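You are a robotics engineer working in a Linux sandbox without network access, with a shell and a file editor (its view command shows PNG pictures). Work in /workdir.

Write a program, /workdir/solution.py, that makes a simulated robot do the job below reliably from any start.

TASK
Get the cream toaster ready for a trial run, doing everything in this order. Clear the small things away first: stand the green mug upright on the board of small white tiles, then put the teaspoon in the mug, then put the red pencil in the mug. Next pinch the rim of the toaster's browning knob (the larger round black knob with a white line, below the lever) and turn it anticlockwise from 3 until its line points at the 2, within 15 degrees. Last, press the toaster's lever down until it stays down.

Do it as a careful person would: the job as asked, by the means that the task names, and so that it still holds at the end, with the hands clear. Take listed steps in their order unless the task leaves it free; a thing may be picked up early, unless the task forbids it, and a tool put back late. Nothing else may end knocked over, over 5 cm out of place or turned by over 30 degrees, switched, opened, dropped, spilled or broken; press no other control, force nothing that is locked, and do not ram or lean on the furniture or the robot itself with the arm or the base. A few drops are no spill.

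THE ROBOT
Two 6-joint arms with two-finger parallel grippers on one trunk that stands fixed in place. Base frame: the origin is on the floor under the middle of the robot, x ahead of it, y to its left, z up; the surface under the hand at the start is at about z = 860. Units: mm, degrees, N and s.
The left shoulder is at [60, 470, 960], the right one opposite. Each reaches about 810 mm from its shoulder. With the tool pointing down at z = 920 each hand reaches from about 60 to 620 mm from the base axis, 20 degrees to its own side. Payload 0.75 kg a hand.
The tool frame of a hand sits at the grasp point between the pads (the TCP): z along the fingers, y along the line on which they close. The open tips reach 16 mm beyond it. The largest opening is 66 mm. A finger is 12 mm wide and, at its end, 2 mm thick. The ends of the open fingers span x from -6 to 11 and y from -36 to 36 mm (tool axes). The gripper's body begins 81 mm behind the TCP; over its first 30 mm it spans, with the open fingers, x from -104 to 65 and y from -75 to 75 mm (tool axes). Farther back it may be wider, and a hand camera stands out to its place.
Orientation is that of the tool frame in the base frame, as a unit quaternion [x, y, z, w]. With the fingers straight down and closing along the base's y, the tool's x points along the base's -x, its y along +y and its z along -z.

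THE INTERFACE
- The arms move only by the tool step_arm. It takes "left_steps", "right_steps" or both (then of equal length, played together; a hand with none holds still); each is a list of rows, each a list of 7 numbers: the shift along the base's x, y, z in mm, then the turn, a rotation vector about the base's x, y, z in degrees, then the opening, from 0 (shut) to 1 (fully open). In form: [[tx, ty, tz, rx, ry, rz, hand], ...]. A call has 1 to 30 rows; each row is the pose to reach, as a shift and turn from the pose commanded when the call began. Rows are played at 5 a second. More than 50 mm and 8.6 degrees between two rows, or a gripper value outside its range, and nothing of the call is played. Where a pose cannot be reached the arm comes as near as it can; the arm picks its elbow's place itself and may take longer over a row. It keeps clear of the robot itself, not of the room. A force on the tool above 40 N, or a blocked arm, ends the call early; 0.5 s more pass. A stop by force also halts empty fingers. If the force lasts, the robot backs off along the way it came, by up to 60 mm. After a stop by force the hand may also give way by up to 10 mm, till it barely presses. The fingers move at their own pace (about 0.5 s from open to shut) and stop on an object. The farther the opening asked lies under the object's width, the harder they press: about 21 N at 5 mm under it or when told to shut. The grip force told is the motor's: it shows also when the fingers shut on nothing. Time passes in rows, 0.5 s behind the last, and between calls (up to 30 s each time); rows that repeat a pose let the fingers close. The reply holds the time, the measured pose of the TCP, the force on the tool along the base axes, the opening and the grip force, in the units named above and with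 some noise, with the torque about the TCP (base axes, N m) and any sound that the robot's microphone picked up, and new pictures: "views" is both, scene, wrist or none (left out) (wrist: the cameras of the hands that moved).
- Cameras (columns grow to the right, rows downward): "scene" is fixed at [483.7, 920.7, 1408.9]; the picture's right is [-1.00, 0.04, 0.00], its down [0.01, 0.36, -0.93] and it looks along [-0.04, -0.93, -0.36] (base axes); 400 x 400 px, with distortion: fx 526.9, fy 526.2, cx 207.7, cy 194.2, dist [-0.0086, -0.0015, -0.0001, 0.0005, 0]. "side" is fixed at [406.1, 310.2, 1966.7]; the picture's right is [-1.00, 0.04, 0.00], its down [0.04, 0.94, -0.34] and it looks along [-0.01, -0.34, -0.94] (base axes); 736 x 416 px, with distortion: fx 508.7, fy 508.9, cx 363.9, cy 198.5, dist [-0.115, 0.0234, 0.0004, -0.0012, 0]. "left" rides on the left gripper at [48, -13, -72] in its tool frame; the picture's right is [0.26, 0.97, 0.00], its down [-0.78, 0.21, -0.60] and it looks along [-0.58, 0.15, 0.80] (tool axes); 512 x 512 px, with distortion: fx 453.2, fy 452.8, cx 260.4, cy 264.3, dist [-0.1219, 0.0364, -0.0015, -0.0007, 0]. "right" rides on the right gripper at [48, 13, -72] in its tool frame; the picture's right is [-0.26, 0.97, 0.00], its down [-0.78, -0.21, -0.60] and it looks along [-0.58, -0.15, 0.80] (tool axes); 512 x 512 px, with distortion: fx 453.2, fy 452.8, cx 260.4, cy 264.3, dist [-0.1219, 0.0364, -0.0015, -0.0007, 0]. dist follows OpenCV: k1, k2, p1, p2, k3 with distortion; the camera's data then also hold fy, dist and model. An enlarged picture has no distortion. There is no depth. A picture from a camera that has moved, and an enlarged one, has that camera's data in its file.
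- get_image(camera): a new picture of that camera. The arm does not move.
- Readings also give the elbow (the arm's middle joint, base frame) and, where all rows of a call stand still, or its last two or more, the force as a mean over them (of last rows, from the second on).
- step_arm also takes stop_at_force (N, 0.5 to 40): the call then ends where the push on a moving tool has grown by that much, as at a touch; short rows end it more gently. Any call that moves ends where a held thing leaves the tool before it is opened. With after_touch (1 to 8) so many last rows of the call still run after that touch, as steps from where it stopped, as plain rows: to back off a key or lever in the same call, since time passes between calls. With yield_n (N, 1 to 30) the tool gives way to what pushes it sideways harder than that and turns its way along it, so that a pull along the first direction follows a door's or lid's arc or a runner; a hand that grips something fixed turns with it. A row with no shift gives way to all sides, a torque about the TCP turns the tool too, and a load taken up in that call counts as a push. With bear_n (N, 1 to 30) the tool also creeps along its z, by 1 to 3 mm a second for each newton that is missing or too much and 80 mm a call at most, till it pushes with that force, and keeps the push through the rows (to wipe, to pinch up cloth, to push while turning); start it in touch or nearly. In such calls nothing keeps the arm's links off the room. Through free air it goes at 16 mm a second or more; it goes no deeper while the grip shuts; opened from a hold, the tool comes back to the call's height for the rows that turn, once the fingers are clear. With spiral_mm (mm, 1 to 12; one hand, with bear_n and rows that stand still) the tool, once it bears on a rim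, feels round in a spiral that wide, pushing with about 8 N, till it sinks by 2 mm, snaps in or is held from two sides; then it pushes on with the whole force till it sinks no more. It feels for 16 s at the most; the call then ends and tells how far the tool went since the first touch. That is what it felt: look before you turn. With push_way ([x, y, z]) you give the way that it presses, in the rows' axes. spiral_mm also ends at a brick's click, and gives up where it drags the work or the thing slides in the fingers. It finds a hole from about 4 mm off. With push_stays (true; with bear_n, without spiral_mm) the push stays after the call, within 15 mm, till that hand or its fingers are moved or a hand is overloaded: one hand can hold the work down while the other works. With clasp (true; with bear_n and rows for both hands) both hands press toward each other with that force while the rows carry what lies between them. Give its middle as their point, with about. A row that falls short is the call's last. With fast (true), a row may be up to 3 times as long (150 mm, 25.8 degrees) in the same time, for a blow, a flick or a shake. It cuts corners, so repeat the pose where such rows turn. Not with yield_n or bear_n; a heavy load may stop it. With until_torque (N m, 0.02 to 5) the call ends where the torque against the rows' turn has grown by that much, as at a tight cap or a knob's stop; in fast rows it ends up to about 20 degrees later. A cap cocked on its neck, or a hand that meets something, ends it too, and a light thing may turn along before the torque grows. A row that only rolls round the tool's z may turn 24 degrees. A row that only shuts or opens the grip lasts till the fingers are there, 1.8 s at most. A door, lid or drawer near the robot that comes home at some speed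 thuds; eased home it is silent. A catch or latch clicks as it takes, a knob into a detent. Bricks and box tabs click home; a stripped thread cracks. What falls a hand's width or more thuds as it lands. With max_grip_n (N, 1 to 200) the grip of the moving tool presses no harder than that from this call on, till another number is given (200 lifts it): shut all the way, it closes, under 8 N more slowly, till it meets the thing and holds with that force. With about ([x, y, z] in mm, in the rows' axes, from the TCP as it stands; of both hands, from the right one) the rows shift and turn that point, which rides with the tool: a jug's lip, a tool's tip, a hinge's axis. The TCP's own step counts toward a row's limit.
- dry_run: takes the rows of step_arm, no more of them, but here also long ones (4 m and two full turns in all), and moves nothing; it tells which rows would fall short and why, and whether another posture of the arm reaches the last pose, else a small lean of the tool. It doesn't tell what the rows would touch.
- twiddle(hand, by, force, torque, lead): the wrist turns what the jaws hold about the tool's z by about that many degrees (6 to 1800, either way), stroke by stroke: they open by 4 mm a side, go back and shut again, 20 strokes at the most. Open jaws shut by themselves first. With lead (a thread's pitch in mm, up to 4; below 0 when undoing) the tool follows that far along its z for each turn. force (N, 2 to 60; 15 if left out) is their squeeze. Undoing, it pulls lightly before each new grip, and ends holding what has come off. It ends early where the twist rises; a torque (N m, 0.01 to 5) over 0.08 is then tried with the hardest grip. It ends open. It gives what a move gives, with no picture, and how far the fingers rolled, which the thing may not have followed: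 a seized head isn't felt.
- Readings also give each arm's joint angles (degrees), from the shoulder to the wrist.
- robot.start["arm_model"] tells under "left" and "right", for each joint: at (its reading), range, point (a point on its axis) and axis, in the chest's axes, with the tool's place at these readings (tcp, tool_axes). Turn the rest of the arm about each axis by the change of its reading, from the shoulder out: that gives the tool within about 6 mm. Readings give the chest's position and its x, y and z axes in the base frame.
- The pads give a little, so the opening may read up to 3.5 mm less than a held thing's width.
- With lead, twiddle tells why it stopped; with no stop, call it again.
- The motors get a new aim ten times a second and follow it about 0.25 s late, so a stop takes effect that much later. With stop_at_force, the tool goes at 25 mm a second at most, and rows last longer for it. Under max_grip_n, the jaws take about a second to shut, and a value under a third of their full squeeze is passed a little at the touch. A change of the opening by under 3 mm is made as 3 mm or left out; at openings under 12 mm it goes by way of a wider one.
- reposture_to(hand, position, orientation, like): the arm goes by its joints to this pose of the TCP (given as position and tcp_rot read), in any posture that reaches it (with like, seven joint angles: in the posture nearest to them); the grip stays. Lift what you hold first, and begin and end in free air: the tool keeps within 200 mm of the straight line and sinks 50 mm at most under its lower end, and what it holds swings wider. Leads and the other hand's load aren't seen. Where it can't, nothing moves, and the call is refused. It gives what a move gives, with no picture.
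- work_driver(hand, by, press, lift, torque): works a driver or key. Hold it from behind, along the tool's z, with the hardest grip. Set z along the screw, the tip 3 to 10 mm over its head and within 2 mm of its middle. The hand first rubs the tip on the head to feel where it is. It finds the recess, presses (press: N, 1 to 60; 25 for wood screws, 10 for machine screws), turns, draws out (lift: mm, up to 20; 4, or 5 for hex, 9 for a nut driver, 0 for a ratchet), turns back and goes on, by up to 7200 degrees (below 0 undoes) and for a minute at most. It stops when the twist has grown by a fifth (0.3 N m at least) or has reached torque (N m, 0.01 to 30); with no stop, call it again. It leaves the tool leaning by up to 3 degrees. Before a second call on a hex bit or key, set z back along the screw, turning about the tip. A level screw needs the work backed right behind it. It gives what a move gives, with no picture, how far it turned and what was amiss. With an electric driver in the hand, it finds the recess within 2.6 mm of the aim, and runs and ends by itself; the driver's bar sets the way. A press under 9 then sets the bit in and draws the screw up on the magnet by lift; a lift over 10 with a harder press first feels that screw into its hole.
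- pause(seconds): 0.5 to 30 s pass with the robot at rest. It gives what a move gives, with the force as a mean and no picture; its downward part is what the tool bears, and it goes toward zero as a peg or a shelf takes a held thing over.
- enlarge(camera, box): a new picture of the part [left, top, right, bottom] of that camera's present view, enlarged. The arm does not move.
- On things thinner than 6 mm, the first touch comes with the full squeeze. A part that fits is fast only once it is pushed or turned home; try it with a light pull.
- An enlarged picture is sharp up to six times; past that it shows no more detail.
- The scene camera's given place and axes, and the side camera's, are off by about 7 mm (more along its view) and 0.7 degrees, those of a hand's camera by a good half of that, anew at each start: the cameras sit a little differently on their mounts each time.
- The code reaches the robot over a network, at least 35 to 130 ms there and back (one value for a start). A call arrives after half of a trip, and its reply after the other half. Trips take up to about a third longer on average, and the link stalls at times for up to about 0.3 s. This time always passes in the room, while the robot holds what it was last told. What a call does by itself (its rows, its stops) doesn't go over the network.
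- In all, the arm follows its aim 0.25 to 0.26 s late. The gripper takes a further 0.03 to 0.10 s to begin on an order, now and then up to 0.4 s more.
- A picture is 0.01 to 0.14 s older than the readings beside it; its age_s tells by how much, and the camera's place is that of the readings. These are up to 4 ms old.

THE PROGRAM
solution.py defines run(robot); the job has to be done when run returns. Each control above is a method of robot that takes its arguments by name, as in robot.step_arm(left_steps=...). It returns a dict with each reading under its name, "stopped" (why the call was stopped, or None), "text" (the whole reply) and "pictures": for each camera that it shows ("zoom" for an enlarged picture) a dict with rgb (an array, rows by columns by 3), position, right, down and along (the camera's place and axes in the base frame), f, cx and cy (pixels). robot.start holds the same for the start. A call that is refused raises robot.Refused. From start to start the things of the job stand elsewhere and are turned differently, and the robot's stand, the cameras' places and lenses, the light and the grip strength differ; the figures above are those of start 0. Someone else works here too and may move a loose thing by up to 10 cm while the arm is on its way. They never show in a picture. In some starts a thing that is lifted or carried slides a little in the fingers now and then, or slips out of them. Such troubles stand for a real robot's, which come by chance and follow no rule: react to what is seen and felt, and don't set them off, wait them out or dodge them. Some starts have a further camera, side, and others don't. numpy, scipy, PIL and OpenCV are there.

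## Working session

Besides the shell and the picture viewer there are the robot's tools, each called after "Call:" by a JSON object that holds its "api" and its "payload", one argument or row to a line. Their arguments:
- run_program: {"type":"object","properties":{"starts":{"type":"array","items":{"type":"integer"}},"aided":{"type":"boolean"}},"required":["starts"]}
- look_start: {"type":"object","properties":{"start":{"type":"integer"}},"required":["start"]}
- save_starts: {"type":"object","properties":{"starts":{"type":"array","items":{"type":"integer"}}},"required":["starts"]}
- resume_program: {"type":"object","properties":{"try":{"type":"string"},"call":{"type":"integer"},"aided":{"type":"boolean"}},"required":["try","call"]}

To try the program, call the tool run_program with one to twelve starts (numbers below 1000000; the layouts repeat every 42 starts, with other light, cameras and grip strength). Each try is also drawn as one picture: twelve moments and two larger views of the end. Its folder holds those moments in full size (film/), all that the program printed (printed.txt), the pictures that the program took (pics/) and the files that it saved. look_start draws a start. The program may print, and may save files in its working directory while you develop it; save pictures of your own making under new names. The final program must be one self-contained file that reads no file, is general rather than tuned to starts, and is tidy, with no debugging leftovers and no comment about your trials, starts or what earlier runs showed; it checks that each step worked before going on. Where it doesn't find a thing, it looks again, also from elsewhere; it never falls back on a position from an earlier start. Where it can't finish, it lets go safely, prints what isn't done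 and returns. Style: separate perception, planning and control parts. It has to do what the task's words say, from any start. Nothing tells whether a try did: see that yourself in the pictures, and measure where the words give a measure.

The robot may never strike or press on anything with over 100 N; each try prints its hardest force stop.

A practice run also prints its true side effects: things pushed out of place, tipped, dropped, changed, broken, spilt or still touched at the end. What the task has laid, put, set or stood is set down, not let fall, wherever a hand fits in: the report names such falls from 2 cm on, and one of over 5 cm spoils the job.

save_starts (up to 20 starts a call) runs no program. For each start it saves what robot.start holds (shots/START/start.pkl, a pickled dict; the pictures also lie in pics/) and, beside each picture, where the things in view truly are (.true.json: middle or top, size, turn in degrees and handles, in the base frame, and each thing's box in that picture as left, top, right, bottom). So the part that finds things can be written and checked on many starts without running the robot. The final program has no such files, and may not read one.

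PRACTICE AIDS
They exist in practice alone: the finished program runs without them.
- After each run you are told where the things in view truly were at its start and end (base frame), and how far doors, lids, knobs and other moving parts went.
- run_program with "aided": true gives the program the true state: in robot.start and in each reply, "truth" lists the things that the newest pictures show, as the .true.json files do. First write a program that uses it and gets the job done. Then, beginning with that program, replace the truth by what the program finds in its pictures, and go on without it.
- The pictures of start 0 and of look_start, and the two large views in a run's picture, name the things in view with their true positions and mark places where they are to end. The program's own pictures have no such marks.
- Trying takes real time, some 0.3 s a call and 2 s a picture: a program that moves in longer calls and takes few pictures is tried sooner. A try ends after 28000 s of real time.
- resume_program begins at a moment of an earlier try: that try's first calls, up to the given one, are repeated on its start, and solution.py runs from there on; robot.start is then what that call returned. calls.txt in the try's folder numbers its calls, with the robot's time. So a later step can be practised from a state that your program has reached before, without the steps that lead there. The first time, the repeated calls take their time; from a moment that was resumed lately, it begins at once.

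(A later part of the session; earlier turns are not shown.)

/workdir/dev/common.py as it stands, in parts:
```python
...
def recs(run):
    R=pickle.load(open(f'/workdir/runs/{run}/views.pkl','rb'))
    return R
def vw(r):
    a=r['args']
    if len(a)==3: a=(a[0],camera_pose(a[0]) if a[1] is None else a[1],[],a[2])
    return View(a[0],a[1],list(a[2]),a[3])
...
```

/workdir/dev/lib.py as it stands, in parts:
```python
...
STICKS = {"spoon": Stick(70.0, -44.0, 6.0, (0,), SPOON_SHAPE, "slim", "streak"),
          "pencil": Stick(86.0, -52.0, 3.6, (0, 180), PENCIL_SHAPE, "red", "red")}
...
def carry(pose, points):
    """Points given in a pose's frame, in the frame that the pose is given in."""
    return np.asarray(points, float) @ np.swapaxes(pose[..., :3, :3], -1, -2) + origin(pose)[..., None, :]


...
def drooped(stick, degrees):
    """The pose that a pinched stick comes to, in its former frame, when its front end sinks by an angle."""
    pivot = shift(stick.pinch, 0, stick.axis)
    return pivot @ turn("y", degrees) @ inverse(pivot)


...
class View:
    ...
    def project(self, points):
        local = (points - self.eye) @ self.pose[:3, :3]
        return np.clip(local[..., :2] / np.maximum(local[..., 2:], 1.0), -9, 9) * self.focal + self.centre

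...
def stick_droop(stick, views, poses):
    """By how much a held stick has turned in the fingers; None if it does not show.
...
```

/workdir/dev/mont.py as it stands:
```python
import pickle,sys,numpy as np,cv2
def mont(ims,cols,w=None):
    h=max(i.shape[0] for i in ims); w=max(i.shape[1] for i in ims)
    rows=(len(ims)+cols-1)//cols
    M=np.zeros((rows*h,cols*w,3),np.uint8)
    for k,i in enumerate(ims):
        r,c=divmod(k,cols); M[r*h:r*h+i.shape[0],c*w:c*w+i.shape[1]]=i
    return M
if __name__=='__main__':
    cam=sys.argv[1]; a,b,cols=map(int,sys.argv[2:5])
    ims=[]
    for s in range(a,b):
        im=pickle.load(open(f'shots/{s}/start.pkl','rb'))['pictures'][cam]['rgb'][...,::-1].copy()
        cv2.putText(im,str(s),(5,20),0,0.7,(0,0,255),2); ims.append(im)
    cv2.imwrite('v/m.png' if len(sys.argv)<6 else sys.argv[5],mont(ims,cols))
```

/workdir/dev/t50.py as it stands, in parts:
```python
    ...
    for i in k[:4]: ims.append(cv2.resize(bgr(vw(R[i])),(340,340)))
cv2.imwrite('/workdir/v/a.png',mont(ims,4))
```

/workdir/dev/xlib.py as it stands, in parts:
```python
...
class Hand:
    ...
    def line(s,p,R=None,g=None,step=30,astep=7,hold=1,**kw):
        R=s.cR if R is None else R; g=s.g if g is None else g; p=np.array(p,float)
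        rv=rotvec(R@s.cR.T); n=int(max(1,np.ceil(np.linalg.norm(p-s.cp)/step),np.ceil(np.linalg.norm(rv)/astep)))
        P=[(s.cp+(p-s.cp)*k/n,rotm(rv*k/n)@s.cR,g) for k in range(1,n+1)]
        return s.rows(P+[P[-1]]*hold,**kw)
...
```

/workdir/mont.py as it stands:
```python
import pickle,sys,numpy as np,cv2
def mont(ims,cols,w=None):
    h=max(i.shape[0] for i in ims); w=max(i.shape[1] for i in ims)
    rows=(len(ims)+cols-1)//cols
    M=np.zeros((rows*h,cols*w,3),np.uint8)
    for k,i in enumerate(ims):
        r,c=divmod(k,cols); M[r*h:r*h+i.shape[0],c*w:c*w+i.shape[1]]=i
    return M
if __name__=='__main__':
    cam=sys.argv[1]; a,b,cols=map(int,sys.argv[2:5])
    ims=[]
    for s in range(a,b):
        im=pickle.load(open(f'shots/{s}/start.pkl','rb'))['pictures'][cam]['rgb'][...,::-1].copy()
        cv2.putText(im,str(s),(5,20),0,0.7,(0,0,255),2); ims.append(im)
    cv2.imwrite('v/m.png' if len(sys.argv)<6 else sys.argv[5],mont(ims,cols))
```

```bash
cd /workdir && grep -e droop -e "plan the mug" runs/045_*/log.txt | cut -d/ -f2- | sed 's/log.txt//' | cut -c1-110; cd dev; cat > t72.py <<'EOF'
from common import *
import io,contextlib
ims=[]
for run in sys.argv[1:]:
    R=recs(run)
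    for i,r in enumerate(R):
        if 'poses' in r:
            a,b=vw(R[i-1]),vw(r); st=STICKS[r['stick']]
            with contextlib.redirect_stdout(io.StringIO()): d=stick_droop(st,(a,b),r['poses'])
            im=b.rgb[...,::-1].astype(np.uint8).copy(); ch=cv2.cvtColor((b.cues['change']*255).astype(np.uint8),cv2.COLOR_GRAY2BGR)
            for pose in r['poses']:
                p=b.project(carry(pose@drooped(st,d or 0),[(-st.half,0,st.axis),(st.half,0,st.axis)])).astype(int)
                cv2.line(ch,tuple(p[0].tolist()),tuple(p[1].tolist()),(0,0,255),1)
            cv2.putText(ch,'%s %s'%(run[-3:],None if d is None else round(d,1)),(10,500),0,1.2,(0,255,0),2)
            ims.append(cv2.resize(np.vstack([im,ch]),(230,460),interpolation=cv2.INTER_AREA))
while len(ims)%7: ims.append(0*ims[0])
cv2.imwrite('/workdir/v/a.png',np.vstack([np.hstack(ims[i:i+7]) for i in range(0,len(ims),7)]))
EOF
python t72.py 045_start{130,141,142,143,144,145}
```

```text
045_start130/:  plan the mug left 14 tilt 20 lean 90 [ 60.  -1. 104. -72.  77. -80.]
045_start130/:   droop 1.0 slide -8.0 aside -4.0 fit 0.47 at0 0.47
045_start130/:  plan the mug left 21 tilt 20 lean 85 [  9.  -5. 101.  66.  70.  92.]
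045_start130/:   droop -1.0 slide 8.0 aside -16.0 fit 0.19 at0 0.19
045_start141/:  plan the mug left 15 tilt 20 lean 85 [ 62.  -5. 106. -66.  78. -84.]
045_start141/:   droop 0.0 slide -8.0 aside -6.0 fit 0.70 at0 0.70
045_start141/:  plan the mug left 21 tilt 20 lean 85 [ 62.  -6. 102. -66.  80. -88.]
045_start141/:   droop -1.0 slide 0.0 aside -9.0 fit 0.94 at0 0.94
045_start142/:  plan the mug left 15 tilt 20 lean 85 [ 63.  -6. 107. -66.  79. -83.]
045_start142/:   droop 5.0 slide 0.0 aside 6.0 fit 0.81 at0 0.78
045_start142/:  plan the mug left 21 tilt 20 lean 85 [  8.  -7. 103.  66.  81.  88.]
045_start142/:   droop 14.0 slide 8.0 aside 10.0 fit 0.13 at0 0.11
045_start143/:  plan the mug left 30 tilt 0 lean 75 [  8.  -3. 112.  78.  78.  74.]
045_start143/:   droop -24.0 slide 8.0 aside 22.0 fit 0.07 at0 0.02
045_start143/:  plan the mug left 21 tilt 20 lean 85 [ 62.  -7. 103. -66.  80. -88.]
045_start143/:   droop 0.0 slide -8.0 aside -4.0 fit 0.22 at0 0.22
045_start144/:  plan the mug left 15 tilt 20 lean 85 [ 62.  -5. 106. -66.  78. -84.]
045_start144/:   droop 6.0 slide 0.0 aside 8.0 fit 0.75 at0 0.72
045_start144/:  plan the mug left 14 tilt 25 lean 90 [ 63.  -6. 106. -66.  80. -83.]
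045_start144/:   droop -1.0 slide -8.0 aside 5.0 fit 0.47 at0 0.47
045_start144/:  plan the mug left 21 tilt 20 lean 85 [ 62.  -6. 102. -66.  80. -88.]
045_start144/:   droop 0.0 slide 8.0 aside -9.0 fit 1.00 at0 1.00
045_start145/:  plan the mug left 15 tilt 20 lean 90 [ 10.  -4. 107.  72.  76.  80.]
045_start145/:   droop 29.0 slide 0.0 aside 25.0 fit 0.04 at0 0.02
045_start145/:  plan the mug right 49 tilt 30 lean 105 [  71.   37.   48.  -45.   29. -133.]
045_start145/:   droop 2.0 slide 8.0 aside -3.0 fit 0.58 at0 0.58
```

View /workdir/v/a.png

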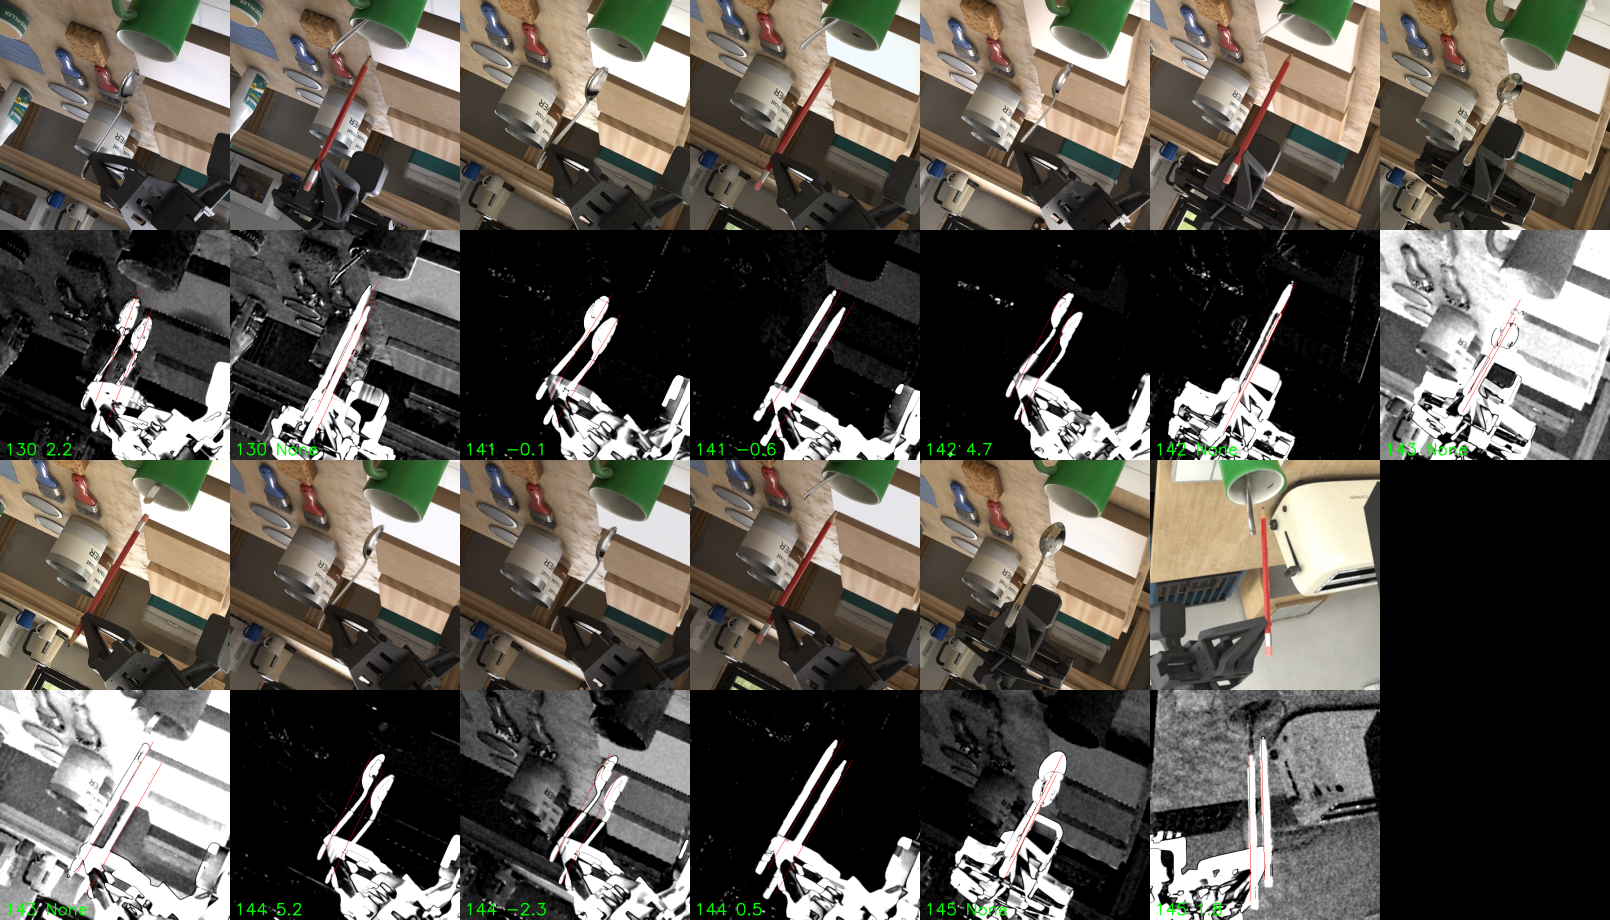

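```bash
cd /workdir && wc -l src/* && cat src/p1_base.py
```

```text
  175 src/p1_base.py
  432 src/p2_vision.py
  244 src/p3_plan.py
  190 src/p3b_grasps.py
  220 src/p4_control.py
  557 src/p5_task.py
 1818 total
"""Get the toaster ready: mug on the tile board, spoon and pencil in the mug, knob to 2, lever down.

Units are mm, degrees and N. A pose is a 4x4 matrix in the base frame; most helpers also take stacks of them.
"""
from collections import namedtuple
from contextlib import suppress
from functools import partial

import cv2
import numpy as np
from scipy.optimize import least_squares
from scipy.spatial import ConvexHull
from scipy.spatial.transform import Rotation

# ======================================================================================================
# Sizes of the things
# ======================================================================================================

BENCH = 860.0                   # height of the bench top
CLUTTER = 35.0                  # low things on the bench stay under this height
WORK_AREA = (260, 800, -500, 480)

BOARD_HALF = (120.0, 90.0)
BOARD_HEIGHT = 22.0
TILE_PITCH = (77.0, 59.0)
GROUT = 3.8

# The mug's frame lies in the middle of its foot, with x towards the handle.
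MUG_RADIUS = 39.0
MUG_HEIGHT = 95.0
MUG_WALL = 4.0
MUG_FLOOR = 7.0
MUG_HANDLE = 77.0

# The toaster's frame lies on the bench under the knob, with x into the toaster.
TOASTER_MIDDLE = (141.0, 30.0)
TOASTER_HALF = (134.0, 85.0)
TOASTER_HEIGHT = 190.0
TOASTER_FACE = 6.5
KNOB_HEIGHT = 37.5
KNOB_FRONT = -4.5
KNOB_RADIUS = 11.3
KNOB_GOAL = 50.0                # the numeral 2, clockwise from the top
BUTTON_ASIDE = 60.0
LEVER_ASIDE = 30.0
LEVER_FRONT = -16.0
LEVER_TOP = 162.0
LEVER_TRAVEL = 76.0

# Lengthwise place, half width and height of the lying spoon (bowl ahead) and of the pencil's red part.
SPOON_SHAPE = np.array([(-70, 2.2, 1.5), (-66, 4.4, 1.5), (-58, 4.6, 1.5), (-45, 4.2, 2.5), (-25, 3.3, 5), (0, 2.5, 8.5),
                        (21, 2.3, 11.5), (26, 4.3, 10), (30, 8.2, 10), (35, 11.7, 9.5), (41, 13.7, 9.5), (47, 14.2, 9.5),
                        (54, 13.6, 9.5), (60, 11.7, 9.5), (66, 7.6, 10), (70, 2, 10)])
PENCIL_SHAPE = np.array([(-70, 3.6, 3.6), (70, 3.6, 3.6)])

# Half a stick's length, where along it to pinch, the height of its axis, the yaws under which it looks the same,
# and the cues by which it shows on the bench and inside the mug.
Stick = namedtuple("Stick", "half pinch axis likenesses shape cue cue_inside")
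STICKS = {"spoon": Stick(70.0, -44.0, 6.0, (0,), SPOON_SHAPE, "slim", "streak"),
          "pencil": Stick(86.0, -52.0, 3.6, (0, 180), PENCIL_SHAPE, "red", "red")}


# ======================================================================================================
# Geometry
# ======================================================================================================

def identity(shape=()):
    return np.tile(np.eye(4), tuple(shape) + (1, 1))


def turn(axis, degrees):
    """Rotation about the x, y or z axis."""
    angle = np.radians(degrees)
    i, j = {"x": (1, 2), "y": (2, 0), "z": (0, 1)}[axis]
    pose = identity(np.shape(angle))
    pose[..., i, i] = pose[..., j, j] = np.cos(angle)
    pose[..., j, i] = np.sin(angle)
    pose[..., i, j] = -np.sin(angle)
    return pose


def shift(x=0.0, y=0.0, z=0.0):
    vector = np.stack(np.broadcast_arrays(x, y, z), -1)
    pose = identity(vector.shape[:-1])
    pose[..., :3, 3] = vector
    return pose


def placed(x, y, z, yaw):
    return shift(x, y, z) @ turn("z", yaw)


def from_step(step):
    """The pose of a shift followed by a rotation vector."""
    pose = shift(*step[:3])
    pose[:3, :3] = Rotation.from_rotvec(step[3:], degrees=True).as_matrix()
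    return pose


def step_between(start, end):
    """Shift and rotation vector, along the base axes, that lead from one pose to another."""
    change = end[..., :3, :3] @ np.swapaxes(start[..., :3, :3], -1, -2)
    return np.concatenate([origin(end) - origin(start), Rotation.from_matrix(change).as_rotvec(degrees=True)], -1)


def stepped(pose, step):
    """The pose after a shift and a rotation about its own origin, both along the base axes."""
    result = from_step(step) @ pose
    result[:3, 3] = origin(pose) + step[:3]
    return result


def origin(pose):
    return pose[..., :3, 3]


def yaw_of(pose):
    return np.degrees(np.arctan2(pose[..., 1, 0], pose[..., 0, 0]))


def inverse(pose):
    result = identity(pose.shape[:-2])
    result[..., :3, :3] = np.swapaxes(pose[..., :3, :3], -1, -2)
    result[..., :3, 3] = -(origin(pose)[..., None, :] @ pose[..., :3, :3])[..., 0, :]
    return result


def carry(pose, points):
    """Points given in a pose's frame, in the frame that the pose is given in."""
    return np.asarray(points, float) @ np.swapaxes(pose[..., :3, :3], -1, -2) + origin(pose)[..., None, :]


def raised(pose, height):
    return shift(z=height) @ pose


def backed(pose, distance):
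    return pose @ shift(z=-distance)


def pointing(azimuth, pitch, roll=0.0):
    """Orientation whose z points along an azimuth, pitched down; unrolled, a hand's camera is underneath."""
    return turn("z", azimuth) @ turn("y", pitch) @ turn("x", roll) @ turn("y", 90.0)


def norm(vectors):
    return np.linalg.norm(vectors, axis=-1)


def wrapped(degrees):
    return (degrees + 180.0) % 360.0 - 180.0


def grid(*axes):
    """All combinations of the given values, one to a row."""
    return np.stack(np.meshgrid(*axes, indexing="ij"), -1).reshape(-1, len(axes)).astype(float)


def ramp(values, zero, one):
    return np.clip((values - zero) / (one - zero), 0.0, 1.0)


def drooped(stick, degrees):
    """The pose that a pinched stick comes to, in its former frame, when its front end sinks by an angle."""
    pivot = shift(stick.pinch, 0, stick.axis)
    return pivot @ turn("y", degrees) @ inverse(pivot)


class Setback(Exception):
    """An attempt did not work out; the step may be tried again."""


class Blocked(Setback):
    """A move ended because the force on the tool read too high."""
```

```bash
cd /workdir && cat src/p5_task.py
```

```text
# ======================================================================================================
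# Looking and travelling
# ======================================================================================================

# How a thing is spotted from afar and measured from near: finder and least score for each, by how much its yaw may
# differ from the one expected, the points that have to show, and the near view's distance, elevation and azimuths.
Sight = namedtuple("Sight", "spot hint measure sure slew points wish")
ALL_ROUND = (0, 360)
TOASTER_POINTS = np.array([(-5, -15, 24), (-5, -15, 52), (-5, 15, 24), (0, 68, 37), (0, 30, 80), (0, 30, 120), (-16, 30, 162)])
find_spoon, find_pencil = (partial(find_stick, STICKS[name]) for name in ("spoon", "pencil"))
SIGHTS = {
    "board": Sight(find_board, 0.5, find_board, 0.5, 180, grid((-110, 0, 110), (-80, 0, 80), [0]), (320, 68, ALL_ROUND)),
    "mug": Sight(find_mug, 0.42, find_mug, 0.48, 180, rings([46], (45, MUG_HEIGHT), 8), (240, 62, ALL_ROUND)),
    "spoon": Sight(find_spoon, 0.3, find_spoon, 0.56, 180, grid(np.linspace(-78, 78, 9), (-8, 8), [0]), (250, 80, ALL_ROUND)),
    "pencil": Sight(find_pencil, 0.1, find_pencil, 0.55, 180, grid(np.linspace(-92, 92, 9), (-4, 4), [0]), (270, 80, ALL_ROUND)),
    "toaster": Sight(find_toaster_top, 0.55, find_toaster, 0.5, 9, TOASTER_POINTS, (240, 25, (-25, 25))),
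}
ON_TILES = SIGHTS["spoon"]._replace(spot=find_spoon_on_tiles, hint=0.38, measure=find_spoon_on_tiles, sure=0.48)


class Workplace:
    """Both arms, what is known of the things on the bench, and the looking and travelling between them."""

    def __init__(self, robot):
        self.robot = robot
        self.arms = [Arm(robot, side) for side in ("left", "right")]
        self.active = None
        self.poses = {}
        self.guesses = {}
        self.contents = set()       # the sticks that are taken to stand in the mug
        self.scene_tints = []
        picture = robot.start["pictures"]["scene"]
        self.first_view = View(picture, camera_pose(picture), self.scene_tints)

    def room(self, arm):
        return room_around(arm.chain, self.poses, self.contents)

    def ground(self, x, y):
        """Height of the surface that a thing would lie on."""
        if "board" not in self.poses:
            return level(BENCH)(x, y)
        local = carry(inverse(self.poses["board"]), np.c_[x, y, 0 * x])
        return BENCH + BOARD_HEIGHT * (np.abs(local[:, :2]) < BOARD_HALF).all(1)

    def doubt(self, name, guess=None):
        """Stop trusting a thing's pose, and keep it or a better guess as the first place to look."""
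        last = self.poses.pop(name, None)
        self.guesses[name] = last if guess is None else guess

    # -------------------------------------------------------------------------------------- travelling

    def travel(self, arm, joints, room=None):
        """Take an arm to a posture by a free route, with the other arm out of the way."""
        if self.active is not arm:
            self.clear_hands()
        self.active = arm
        route = plan_route(arm.chain, room or self.room(arm), arm.joints, joints, arm.opening, arm.load)
        arm.follow(route[1:], 150.0 if len(arm.load) else 200.0)

    def park(self, arm):
        arm.follow(plan_route(arm.chain, self.room(arm), arm.joints, PARKED, arm.opening)[1:], 230.0)
        self.active = None

    def clear_hands(self):
        if self.active is not None:
            self.park(self.active)

    # -------------------------------------------------------------------------------------- looking

    def look(self, arms, points, wish):
        """A view of some points by the arm that gets one best."""
        options = []
        for arm in arms:
            joints, shortfall = viewpoints(arm.chain, self.room(arm), points, wish)
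            cost = shortfall + 0.5 * effort(arm.joints, joints)
            options += [(cost.min(), arm, joints[cost.argmin()])] if len(cost) else []
        if not options:
            raise Setback("there is no place to look from")
        _, arm, joints = min(options, key=lambda option: option[0])
        self.travel(arm, joints)
        if arm.opening < FULL_OPENING:
            arm.grip(FULL_OPENING)
        return arm.view()

    def watcher_for(self, arm, point):
        """The other arm, parked with its camera turned towards a point."""
        watcher = next(other for other in self.arms if other is not arm)
        if self.active is watcher:
            self.clear_hands()
        watcher.opening = FULL_OPENING
        watcher.follow(plan_glance(watcher.chain, point)[None], 400.0)
        return watcher

    def scene_view(self):
        return View(self.robot.get_image(camera="scene")["pictures"]["scene"], self.first_view.pose, self.scene_tints)

    def confirm_mug(self):
        """Make sure that the scene camera does not show the mug elsewhere than it is thought to be."""
        view, place = self.scene_view(), origin(self.poses["mug"])
        elsewhere, best = find_mug(view, area_around(place, 130), self.ground)
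        report('confirm mug',view,elsewhere,best)
        if best > SIGHTS["mug"].hint and norm(origin(elsewhere) - place) > 22:
            if find_mug(view, area_around(place, 4), self.ground)[1] < 0.8 * best:
                self.poses["mug"] = elsewhere
                raise Setback("the mug is no longer where it was")

    def overviews(self):
        """Views that cover the work area: the scene camera's, and a sweep of the hands' cameras in between."""
        yield self.first_view
        yield self.scene_view()
        for spot in grid((400, 620), (-120, -330, 100, 330), [BENCH]):
            with suppress(Setback):
                yield self.look(self.arms, spot + grid((-90, 90), (-90, 90), [0]), (380, 70, ALL_ROUND))
                yield self.scene_view()

    def hints_on_tiles(self):
        board = self.poses["board"]
        for azimuth in (0, 120, 240, 60):
            with suppress(Setback):
                view = self.look(self.arms, carry(board, SIGHTS["board"].points), (300, 72, (azimuth - 50, azimuth + 50)))
                pose, score = ON_TILES.spot(view, area_around(origin(board), 165), self.ground)
                report('tiles spoon',view,pose,score)
                if score > ON_TILES.hint:
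                    yield pose, ON_TILES

    def hints(self, name):
        """Rough poses of a thing, each with the sight that is to confirm it.

        First comes the last one known, then clear sightings as they are made, and then the best faint ones.
        """
        sight, last = SIGHTS[name], self.poses.get(name, self.guesses.get(name))
        if last is not None:
            yield last, sight
            self.doubt(name, last)
            if name == "spoon":
                yield from self.hints_on_tiles()
        faint = []
        for view in self.overviews():
            pose, score = sight.spot(view, WORK_AREA, self.ground)
            report('hint '+name,view,pose,score)
            if score > sight.hint:
                yield pose, sight
            elif pose is not None:
                faint.append((score, pose))
        for _ in range(4):
            if faint:
                _, best = max(faint, key=lambda sighting: sighting[0])
                faint = [(score, pose) for score, pose in faint if norm(origin(pose) - origin(best)) > 30]
                yield best, sight

    def locate(self, name, arms=None):
        """Measure a thing's pose from near, with all of it in view; returns the view."""
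        for guess, sight in self.hints(name):
            distance, elevation, azimuths = sight.wish
            for share_in_view in (0.99, 0.9, 0.75):
                try:
                    view = self.look(arms or self.arms, carry(guess, sight.points), (distance, elevation, azimuths + yaw_of(guess)))
                except Setback:
                    break
                pose, score = sight.measure(view, area_around(origin(guess), 140), self.ground)
                report(name,view,pose,score)
                if score < 0.6 * sight.sure:
                    break
                plausible = score > sight.sure and abs(wrapped(yaw_of(pose) - yaw_of(guess))) <= sight.slew
                if plausible and view.shows(carry(pose, sight.points)).mean() > share_in_view:
                    self.poses[name] = pose
                    return view
                guess = pose
        raise Setback(f"the {name} was not found")

    def on_bench(self, name):
        return self.poses[name][2, 3] < BENCH + BOARD_HEIGHT / 2

    def known(self, name):
        """A thing's pose, looked for only if it is in doubt."""
        if name not in self.poses:
            self.locate(name)
        return self.poses[name]

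    def sight_board(self, arm, board, tried):
        """A sighting of the board from the posture that adds most to those tried; None if it does not show well."""
        sight = SIGHTS["board"]
        joints, shortfall = viewpoints(arm.chain, self.room(arm), carry(board, sight.points), sight.wish)
        if len(tried) >= 18 or not len(joints):
            raise Setback("the tile board does not show well enough to calibrate the arms")
        some = np.argsort(shortfall)[:400]
        joints, shortfall = joints[some], shortfall[some]
        worth = most_telling(arm.chain, joints, tried, board) - shortfall / 50 - effort(arm.joints, joints) / 60
        self.travel(arm, joints[worth.argmax()])
        tried.append(arm.joints)
        view = arm.view()
        seen, score = find_board(view, area_around(origin(board), 130))
        if score > 0.3:
            seen = measure_board(view, seen @ turn("z", 180.0 * (abs(wrapped(yaw_of(seen) - yaw_of(board))) > 90)))
        return (arm.chain, arm.readings, inverse(view.pose) @ seen) if score > 0.3 and seen is not None else None

    def calibrate(self):
        """Show the tile board to each hand's camera from several postures, and correct arms and cameras by it."""
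        board, sightings = next((pose for pose, _ in self.hints("board")), None), []
        if board is None:
            raise Setback("the tile board was not found")
        for arm in self.arms:
            tried, misfits = [], []
            while sum(s[0] is arm.chain and misfit < 4 for s, misfit in zip(sightings, misfits)) < 5:
                sighting = self.sight_board(arm, board, tried)
                if sighting is not None:
                    sightings.append(sighting)
                    board, misfits = calibrate([each.chain for each in self.arms], sightings, board)
                    if (misfits > 12).sum() >= 3:
                        self.first_view = self.scene_view()
                        raise Setback("the tile board was moved during the calibration")
        print('  misfits',misfits)
        self.poses["board"] = board
        seen, score = find_board(self.first_view, area_around(origin(board), 100))
        if score > SIGHTS["board"].hint:
            self.first_view.pose = swivelled(self.first_view.pose, origin(seen), origin(board))


# ======================================================================================================
# The job
# ======================================================================================================

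ATTEMPTS = 5
Held = namedtuple("Held", "name hold pick lifted")      # a thing in the hand, and the tool poses by which it was taken


class Job(Workplace):
    """The steps of the job, each with its check."""

    def __init__(self, robot):
        super().__init__(robot)
        self.held = None
        self.brought = set()        # the sticks that have set out for the mug

    def least_cost(self, planner):
        return min(planner(arm.chain, self.room(arm)).cost for arm in self.arms)

    def best_plan(self, planner, what, arms=None):
        """The arm for which a planner finds the cheapest plan, and that plan."""
        plans = [(arm, planner(arm.chain, self.room(arm))) for arm in arms or self.arms]
        arm, plan = min(plans, key=lambda pair: pair[1].cost)
        if not np.isfinite(plan.cost):
            raise Setback(f"no hand can reach to {what}")
        print('  plan',what,arm.side,round(plan.cost),'tilt %.0f lean %.0f'%(np.degrees(np.arccos(-plan.hold[2,2])),np.degrees(np.arccos(min(1,plan.stations[0][2,2])))),arm.chain.solve(plan.stations[0]@plan.hold).round())
        return arm, plan

    def poise(self, arm, pose, opening):
        """Bring the hand exactly to a pose in free air."""
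        self.travel(arm, arm.chain.solve(pose))
        arm.grip(opening)
        arm.settle(pose, 1.5)

    def pinch(self, arm, name, least, most):
        width = arm.grip(0.0)
        print('  width',width)
        if not least < width < most:
            raise Setback(f"the fingers did not get hold of the {name}")

    def let_go(self, arm, opening):
        arm.grip(opening)
        arm.load, self.held = (), None

    def mug_offset(self, view):
        """How far a close view shows the mug from where it is thought to be."""
        mug = self.poses["mug"]
        seen, share = find_rim(view, mug, 12)
        report('rim mug',view,seen,share)
        if share > 0.6:
            return shift(*(origin(seen) - origin(mug)))
        if share < 0.2 and view.shows(carry(mug, rings([MUG_RADIUS], [MUG_HEIGHT]))).mean() > 0.25:
            self.doubt("mug")
            raise Setback("the mug is no longer where it was")
        self.confirm_mug()
        return identity()

    # -------------------------------------------------------------------------------------- mug

    def move_mug(self):
        def planner(chain, room):
            return plan_mug_move(chain, room.without("mug", "contents"), self.poses["mug"], goal)

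        goal = origin(self.known("board"))
        self.locate("mug")
        arm, plan = self.best_plan(planner, "carry the mug")
        pick, lifted, *carrying, place = plan.stations @ plan.hold
        self.poise(arm, hovering(pick), RIM_OPENING)
        offset = self.mug_offset(arm.view())
        arm.glide(raised(offset @ pick, 28), offset @ pick, speed=50.0)
        arm.settle(offset @ pick, 1.5)
        self.pinch(arm, "mug", 0.3, 18)
        arm.load = [(*carry(inverse(plan.hold), [(0, 0, MUG_HEIGHT / 2)])[0], 62)]
        self.held = Held("mug", plan.hold, offset @ pick, offset @ lifted)
        peek(self,arm,'gripped')
        arm.glide(offset @ lifted, *carrying, speed=110.0)
        peek(self,arm,'carried')
        arm.feel_to(place, early=20.0)
        peek(self,arm,'down')
        self.let_go(arm, RIM_OPENING)
        self.poses["mug"] = plan.stations[-1]
        arm.glide(raised(place, 28), hovering(place))

    def mug_within_board(self):
        local = origin(inverse(self.known("board")) @ self.known("mug"))
        return (np.abs(local[:2]) < np.array(BOARD_HALF) - MUG_RADIUS).all()

    def mug_on_board(self):
        tiles = grid(np.linspace(-105, 105, 15), np.linspace(-75, 75, 11), [0])
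        if bare(self.locate("mug"), carry(self.known("board"), tiles)).mean() > 0.06:
            self.locate("board")
            self.locate("mug")
        return self.mug_within_board()

    # -------------------------------------------------------------------------------------- spoon and pencil

    def take_stick(self, arm, name, plan):
        pick = plan.stations[0] @ plan.hold
        self.poise(arm, hovering(pick), STICK_OPENING)
        if self.on_bench(name) and not stick_lies_at(STICKS[name], arm.view(), plan.stations[0]):
            raise Setback(f"the {name} is no longer where it was")
        arm.glide(raised(pick, 24))
        arm.feel_to(pick, beyond=2.0 + STICK_OPENING / 2 * abs(pick[2, 1]))     # a canted hand sinks as it shuts
        self.pinch(arm, name, 1.5, 13)
        arm.load = stick_balls(STICKS[name], plan.hold)
        self.held = Held(name, plan.hold, pick, raised(pick, STICK_LIFT))
        arm.glide(self.held.lifted)
        peek(self,arm,'lifted')

    def rake_stick(self, name, planner):
        arm, plan = self.best_plan(planner, f"draw the {name} out")
        start, *_, end = plan.stations @ plan.hold
        self.poise(arm, hovering(start), 0.0)
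        arm.glide(raised(start, 28), start, end, hovering(end), speed=45.0, free=False)
        self.poses[name] = plan.stations[-1]

    def relay_stick(self, name):
        """Bring a stick to where a hand can take it in a hold that is fit for the mug."""
        stick, pose, mug = STICKS[name], self.poses[name], self.poses["mug"]
        places = free_places(self.room(self.arms[0]), stick, self.poses)
        onward = np.min([direct_costs(arm.chain, self.room(arm), stick, places, mug)[0] for arm in self.arms], (0, 2, 3))

        def planner(chain, room):
            return plan_stick_relay(chain, room, stick, pose, places, onward)

        raking = partial(plan_stick_rake, stick=stick, pose=pose)
        if self.on_bench(name) and self.least_cost(raking) + RAKE_COST < self.least_cost(planner):
            return self.rake_stick(name, raking)
        arm, plan = self.best_plan(planner, f"shift the {name}")
        footprint = grid(np.linspace(-stick.half, stick.half, 9), (-18, 0, 18), [0])
        view = self.look([arm], carry(plan.stations[-1], footprint), (340, 75, ALL_ROUND))
        points = carry(places, footprint)
        freed = Block(pose, (stick.half + 15, 25), BENCH + 1).distance(points) < 0
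        onward[~(bare(view, points) | freed).all(1)] += 100
        arm, plan = self.best_plan(planner, f"shift the {name}")

        self.take_stick(arm, name, plan)
        place = plan.stations[-1] @ plan.hold
        self.travel(arm, arm.chain.solve(raised(place, STICK_LIFT)))
        arm.feel_to(place)
        self.let_go(arm, STICK_OPENING)
        self.poses[name] = plan.stations[-1]
        arm.glide(raised(place, 28), hovering(place))

    def hold_over_mug(self, arm, watcher, stick, hold):
        """Hold a stick upright over the mug, allowing for any turn that it has made in the fingers; returns the plan."""
        for _ in range(3):
            _, plan = self.best_plan(partial(plan_insertion, stick=stick, hold=hold, mug=self.poses["mug"]), "the mug", [arm])
            above = plan.stations[0] @ hold
            self.travel(arm, arm.chain.solve(raised(backed(above, 25), 10)))
            before, first = watcher.close_up(origin(plan.stations[0]), 130), arm.pose
            arm.settle(above, 2.5)
            after = watcher.close_up(origin(plan.stations[0]), 130)
            print('  watch',after.idx,(REC[after.idx].update(poses=np.array([first, arm.pose]) @ inverse(hold),stick=self.held.name)))
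            droop = stick_droop(stick, (before, after), np.array([first, arm.pose]) @ inverse(hold))
            if droop is None or abs(droop) < 5:
                return plan
            hold = drooped(stick, -droop) @ hold
        raise Setback("the thing in the hand does not stay in place")

    def lower_stick(self, arm, name, inside):
        """Lower a held stick to the mug's floor; where it comes to stand on something higher, try beside that."""
        for goal in shift([0, 14, -7, -7], [0, 0, 12, -12]) @ inside:
            arm.glide(raised(goal, INSIDE_MUG), goal, speed=50.0, free=False)
            print('  lowered',name,(arm.pose[2,3]-goal[2,3]).round(1))
            if arm.pose[2, 3] - goal[2, 3] < 22:
                return
            arm.glide(raised(goal, INSIDE_MUG + 10), free=False)
        raise Setback(f"the {name} does not go down into the mug")

    def move_stick(self, name):
        def planner(chain, room):
            return plan_stick_move(chain, room, STICKS[name], self.poses[name], self.poses["mug"])

        if not self.mug_within_board():
            self.move_mug()
            self.locate("mug")
        self.locate(name)
        for _ in range(2):
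            if not self.on_bench(name) or self.least_cost(planner) > RELAY_COST:
                self.relay_stick(name)
                self.locate(name)
        arm, plan = self.best_plan(planner, f"put the {name} in the mug")
        watcher = self.watcher_for(arm, origin(plan.stations[1]))
        self.take_stick(arm, name, plan)
        self.brought.add(name)
        plan = self.hold_over_mug(arm, watcher, STICKS[name], plan.hold)
        above, entering, _, inside = plan.stations @ plan.hold
        self.confirm_mug()
        peek(self,arm,'above',above)
        try:
            arm.glide(entering, speed=60.0, free=False)
            self.lower_stick(arm, name, inside)
        except Setback:
            arm.glide(above, free=False)
            raise
        peek(self,arm,'inside',inside)
        self.let_go(arm, 26.0)
        self.contents.add(name)
        arm.glide(raised(backed(arm.pose, 50), 25))

    def stick_in_mug(self, name):
        """Whether a stick shows inside the mug; one that leans towards the camera needs a view from another side."""
        if name not in self.brought:
            return False
        sight, view = SIGHTS["mug"], self.locate("mug")
        for views_left in (2, 1, 0):
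            mug, _ = find_rim(view, self.poses["mug"], 5)
            clearness = stick_inside(view, mug, STICKS[name].cue_inside)
            print('  inside',name,round(clearness,2),in_mug(name))
            if clearness > 0.52:
                self.contents.add(name)
                return True
            if not views_left:
                self.contents.discard(name)
                return False
            x, y, _ = origin(mug) - view.eye
            view = self.look(self.arms, carry(mug, sight.points), (250, 70, np.degrees(np.arctan2(y, x)) + (70, 290)))

    # -------------------------------------------------------------------------------------- toaster

    def knob_error(self, arms=None):
        """How far the knob has still to be turned clockwise."""
        for _ in range(3):
            angle = knob_angle(self.locate("toaster", arms), self.poses["toaster"])
            print('  knob',angle)
            if angle is not None:
                return wrapped(KNOB_GOAL - angle)
        raise Setback("the knob's line does not show")

    def turn_knob(self):
        def planner(chain, room):
            return plan_knob_turn(chain, room.without("knobs", "lever", floor=BENCH), self.poses["toaster"], by)

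        by = -50.0
        self.known("toaster")
        arm, _ = self.best_plan(planner, "turn the knob")
        by = self.knob_error([arm])
        _, plan = self.best_plan(planner, "turn the knob", [arm])
        turning = plan.stations @ plan.hold
        start = turning[0]
        self.poise(arm, raised(backed(start, 40), 45), KNOB_OPENING)
        arm.glide(backed(start, 35), backed(start, 10))
        arm.settle(backed(start, 10))
        turning = arm.feel_to(start, self.poses["toaster"][:3, 0], early=0.0, beyond=-1.5) @ turning
        self.pinch(arm, "knob", 17, 26)
        arm.glide(*turning[1:], speed=50.0, free=False)
        arm.grip(KNOB_OPENING)
        arm.glide(backed(turning[-1], 35), raised(backed(turning[-1], 40), 45))

    def knob_at_two(self):
        return abs(self.knob_error()) < 8

    def press_lever(self):
        def planner(chain, room):
            return plan_lever_press(chain, room.without("lever"), self.poses["toaster"])

        self.known("toaster")
        arm, _ = self.best_plan(planner, "press the lever")
        if arm is not self.active:
            self.locate("toaster", [arm])
        _, plan = self.best_plan(planner, "press the lever", [arm])
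        above, touch = plan.stations[:2] @ plan.hold
        self.poise(arm, backed(above, 30), 0.0)
        arm.glide(above, raised(touch, 5))
        arm.settle(raised(touch, 5))
        arm.push_down(touch, LEVER_TRAVEL)
        arm.glide(raised(touch, 30 - LEVER_TRAVEL), backed(above, 30), free=False)

    def lever_down(self):
        drop = lever_drop(self.locate("toaster"), self.poses["toaster"])
        print('  lever',drop)
        return drop is not None and drop > 0.8 * LEVER_TRAVEL

    # -------------------------------------------------------------------------------------- the whole

    def put_back(self, arm):
        """Set the held thing down where it was taken from, unless it has slipped out."""
        name, _, pick, lifted = self.held
        room = self.room(arm).without("mug", "handle", "contents") if name == "mug" else None
        for _ in range(ATTEMPTS):
            with suppress(Setback):
                if len(arm.load):
                    self.travel(arm, arm.chain.solve(lifted), room)
                    arm.feel_to(pick, early=12.0)
                return

    def recover(self):
        """Free the hand that was at work."""
        arm = self.active
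        if arm is None:
            return
        if self.held is not None:
            self.put_back(arm)
            last_seen = arm.pose @ inverse(self.held.hold)
            x, y, _ = origin(last_seen)
            self.doubt(self.held.name, placed(x, y, self.ground(x, y)[0], yaw_of(last_seen)))
        with suppress(Setback):
            self.let_go(arm, max(arm.opening, RIM_OPENING))
            arm.glide(raised(backed(arm.pose, 20), 45), free=False)

    def achieve(self, attempt, check):
        """Try a step until its check passes."""
        for _ in range(ATTEMPTS):
            try:
                attempt()
            except Setback as trouble:
                print(f"Setback: {trouble}.")
                self.recover()
            with suppress(Setback):
                if check():
                    return True
        return False

    def prepare(self):
        for arm in self.arms:
            self.park(arm)
        self.calibrate()

    def steps(self):
        return [("getting the bearings", self.prepare, lambda: "board" in self.poses),
                ("finding the toaster", lambda: self.locate("toaster"), lambda: "toaster" in self.poses),
                ("standing the mug on the tile board", self.move_mug, self.mug_on_board),
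                ("putting the teaspoon in the mug", lambda: self.move_stick("spoon"), lambda: self.stick_in_mug("spoon")),
                ("putting the pencil in the mug", lambda: self.move_stick("pencil"), lambda: self.stick_in_mug("pencil")),
                ("turning the knob to 2", self.turn_knob, self.knob_at_two),
                ("pressing the lever down", self.press_lever, self.lever_down)]


def run(robot):
    job = Job(robot)
    steps = job.steps()
    while steps and job.achieve(*steps[0][1:]):
        steps.pop(0)
    with suppress(Setback):
        job.clear_hands()
    print("Not done: " + "; ".join(step[0] for step in steps) + "." if steps else "The toaster is ready.")
```

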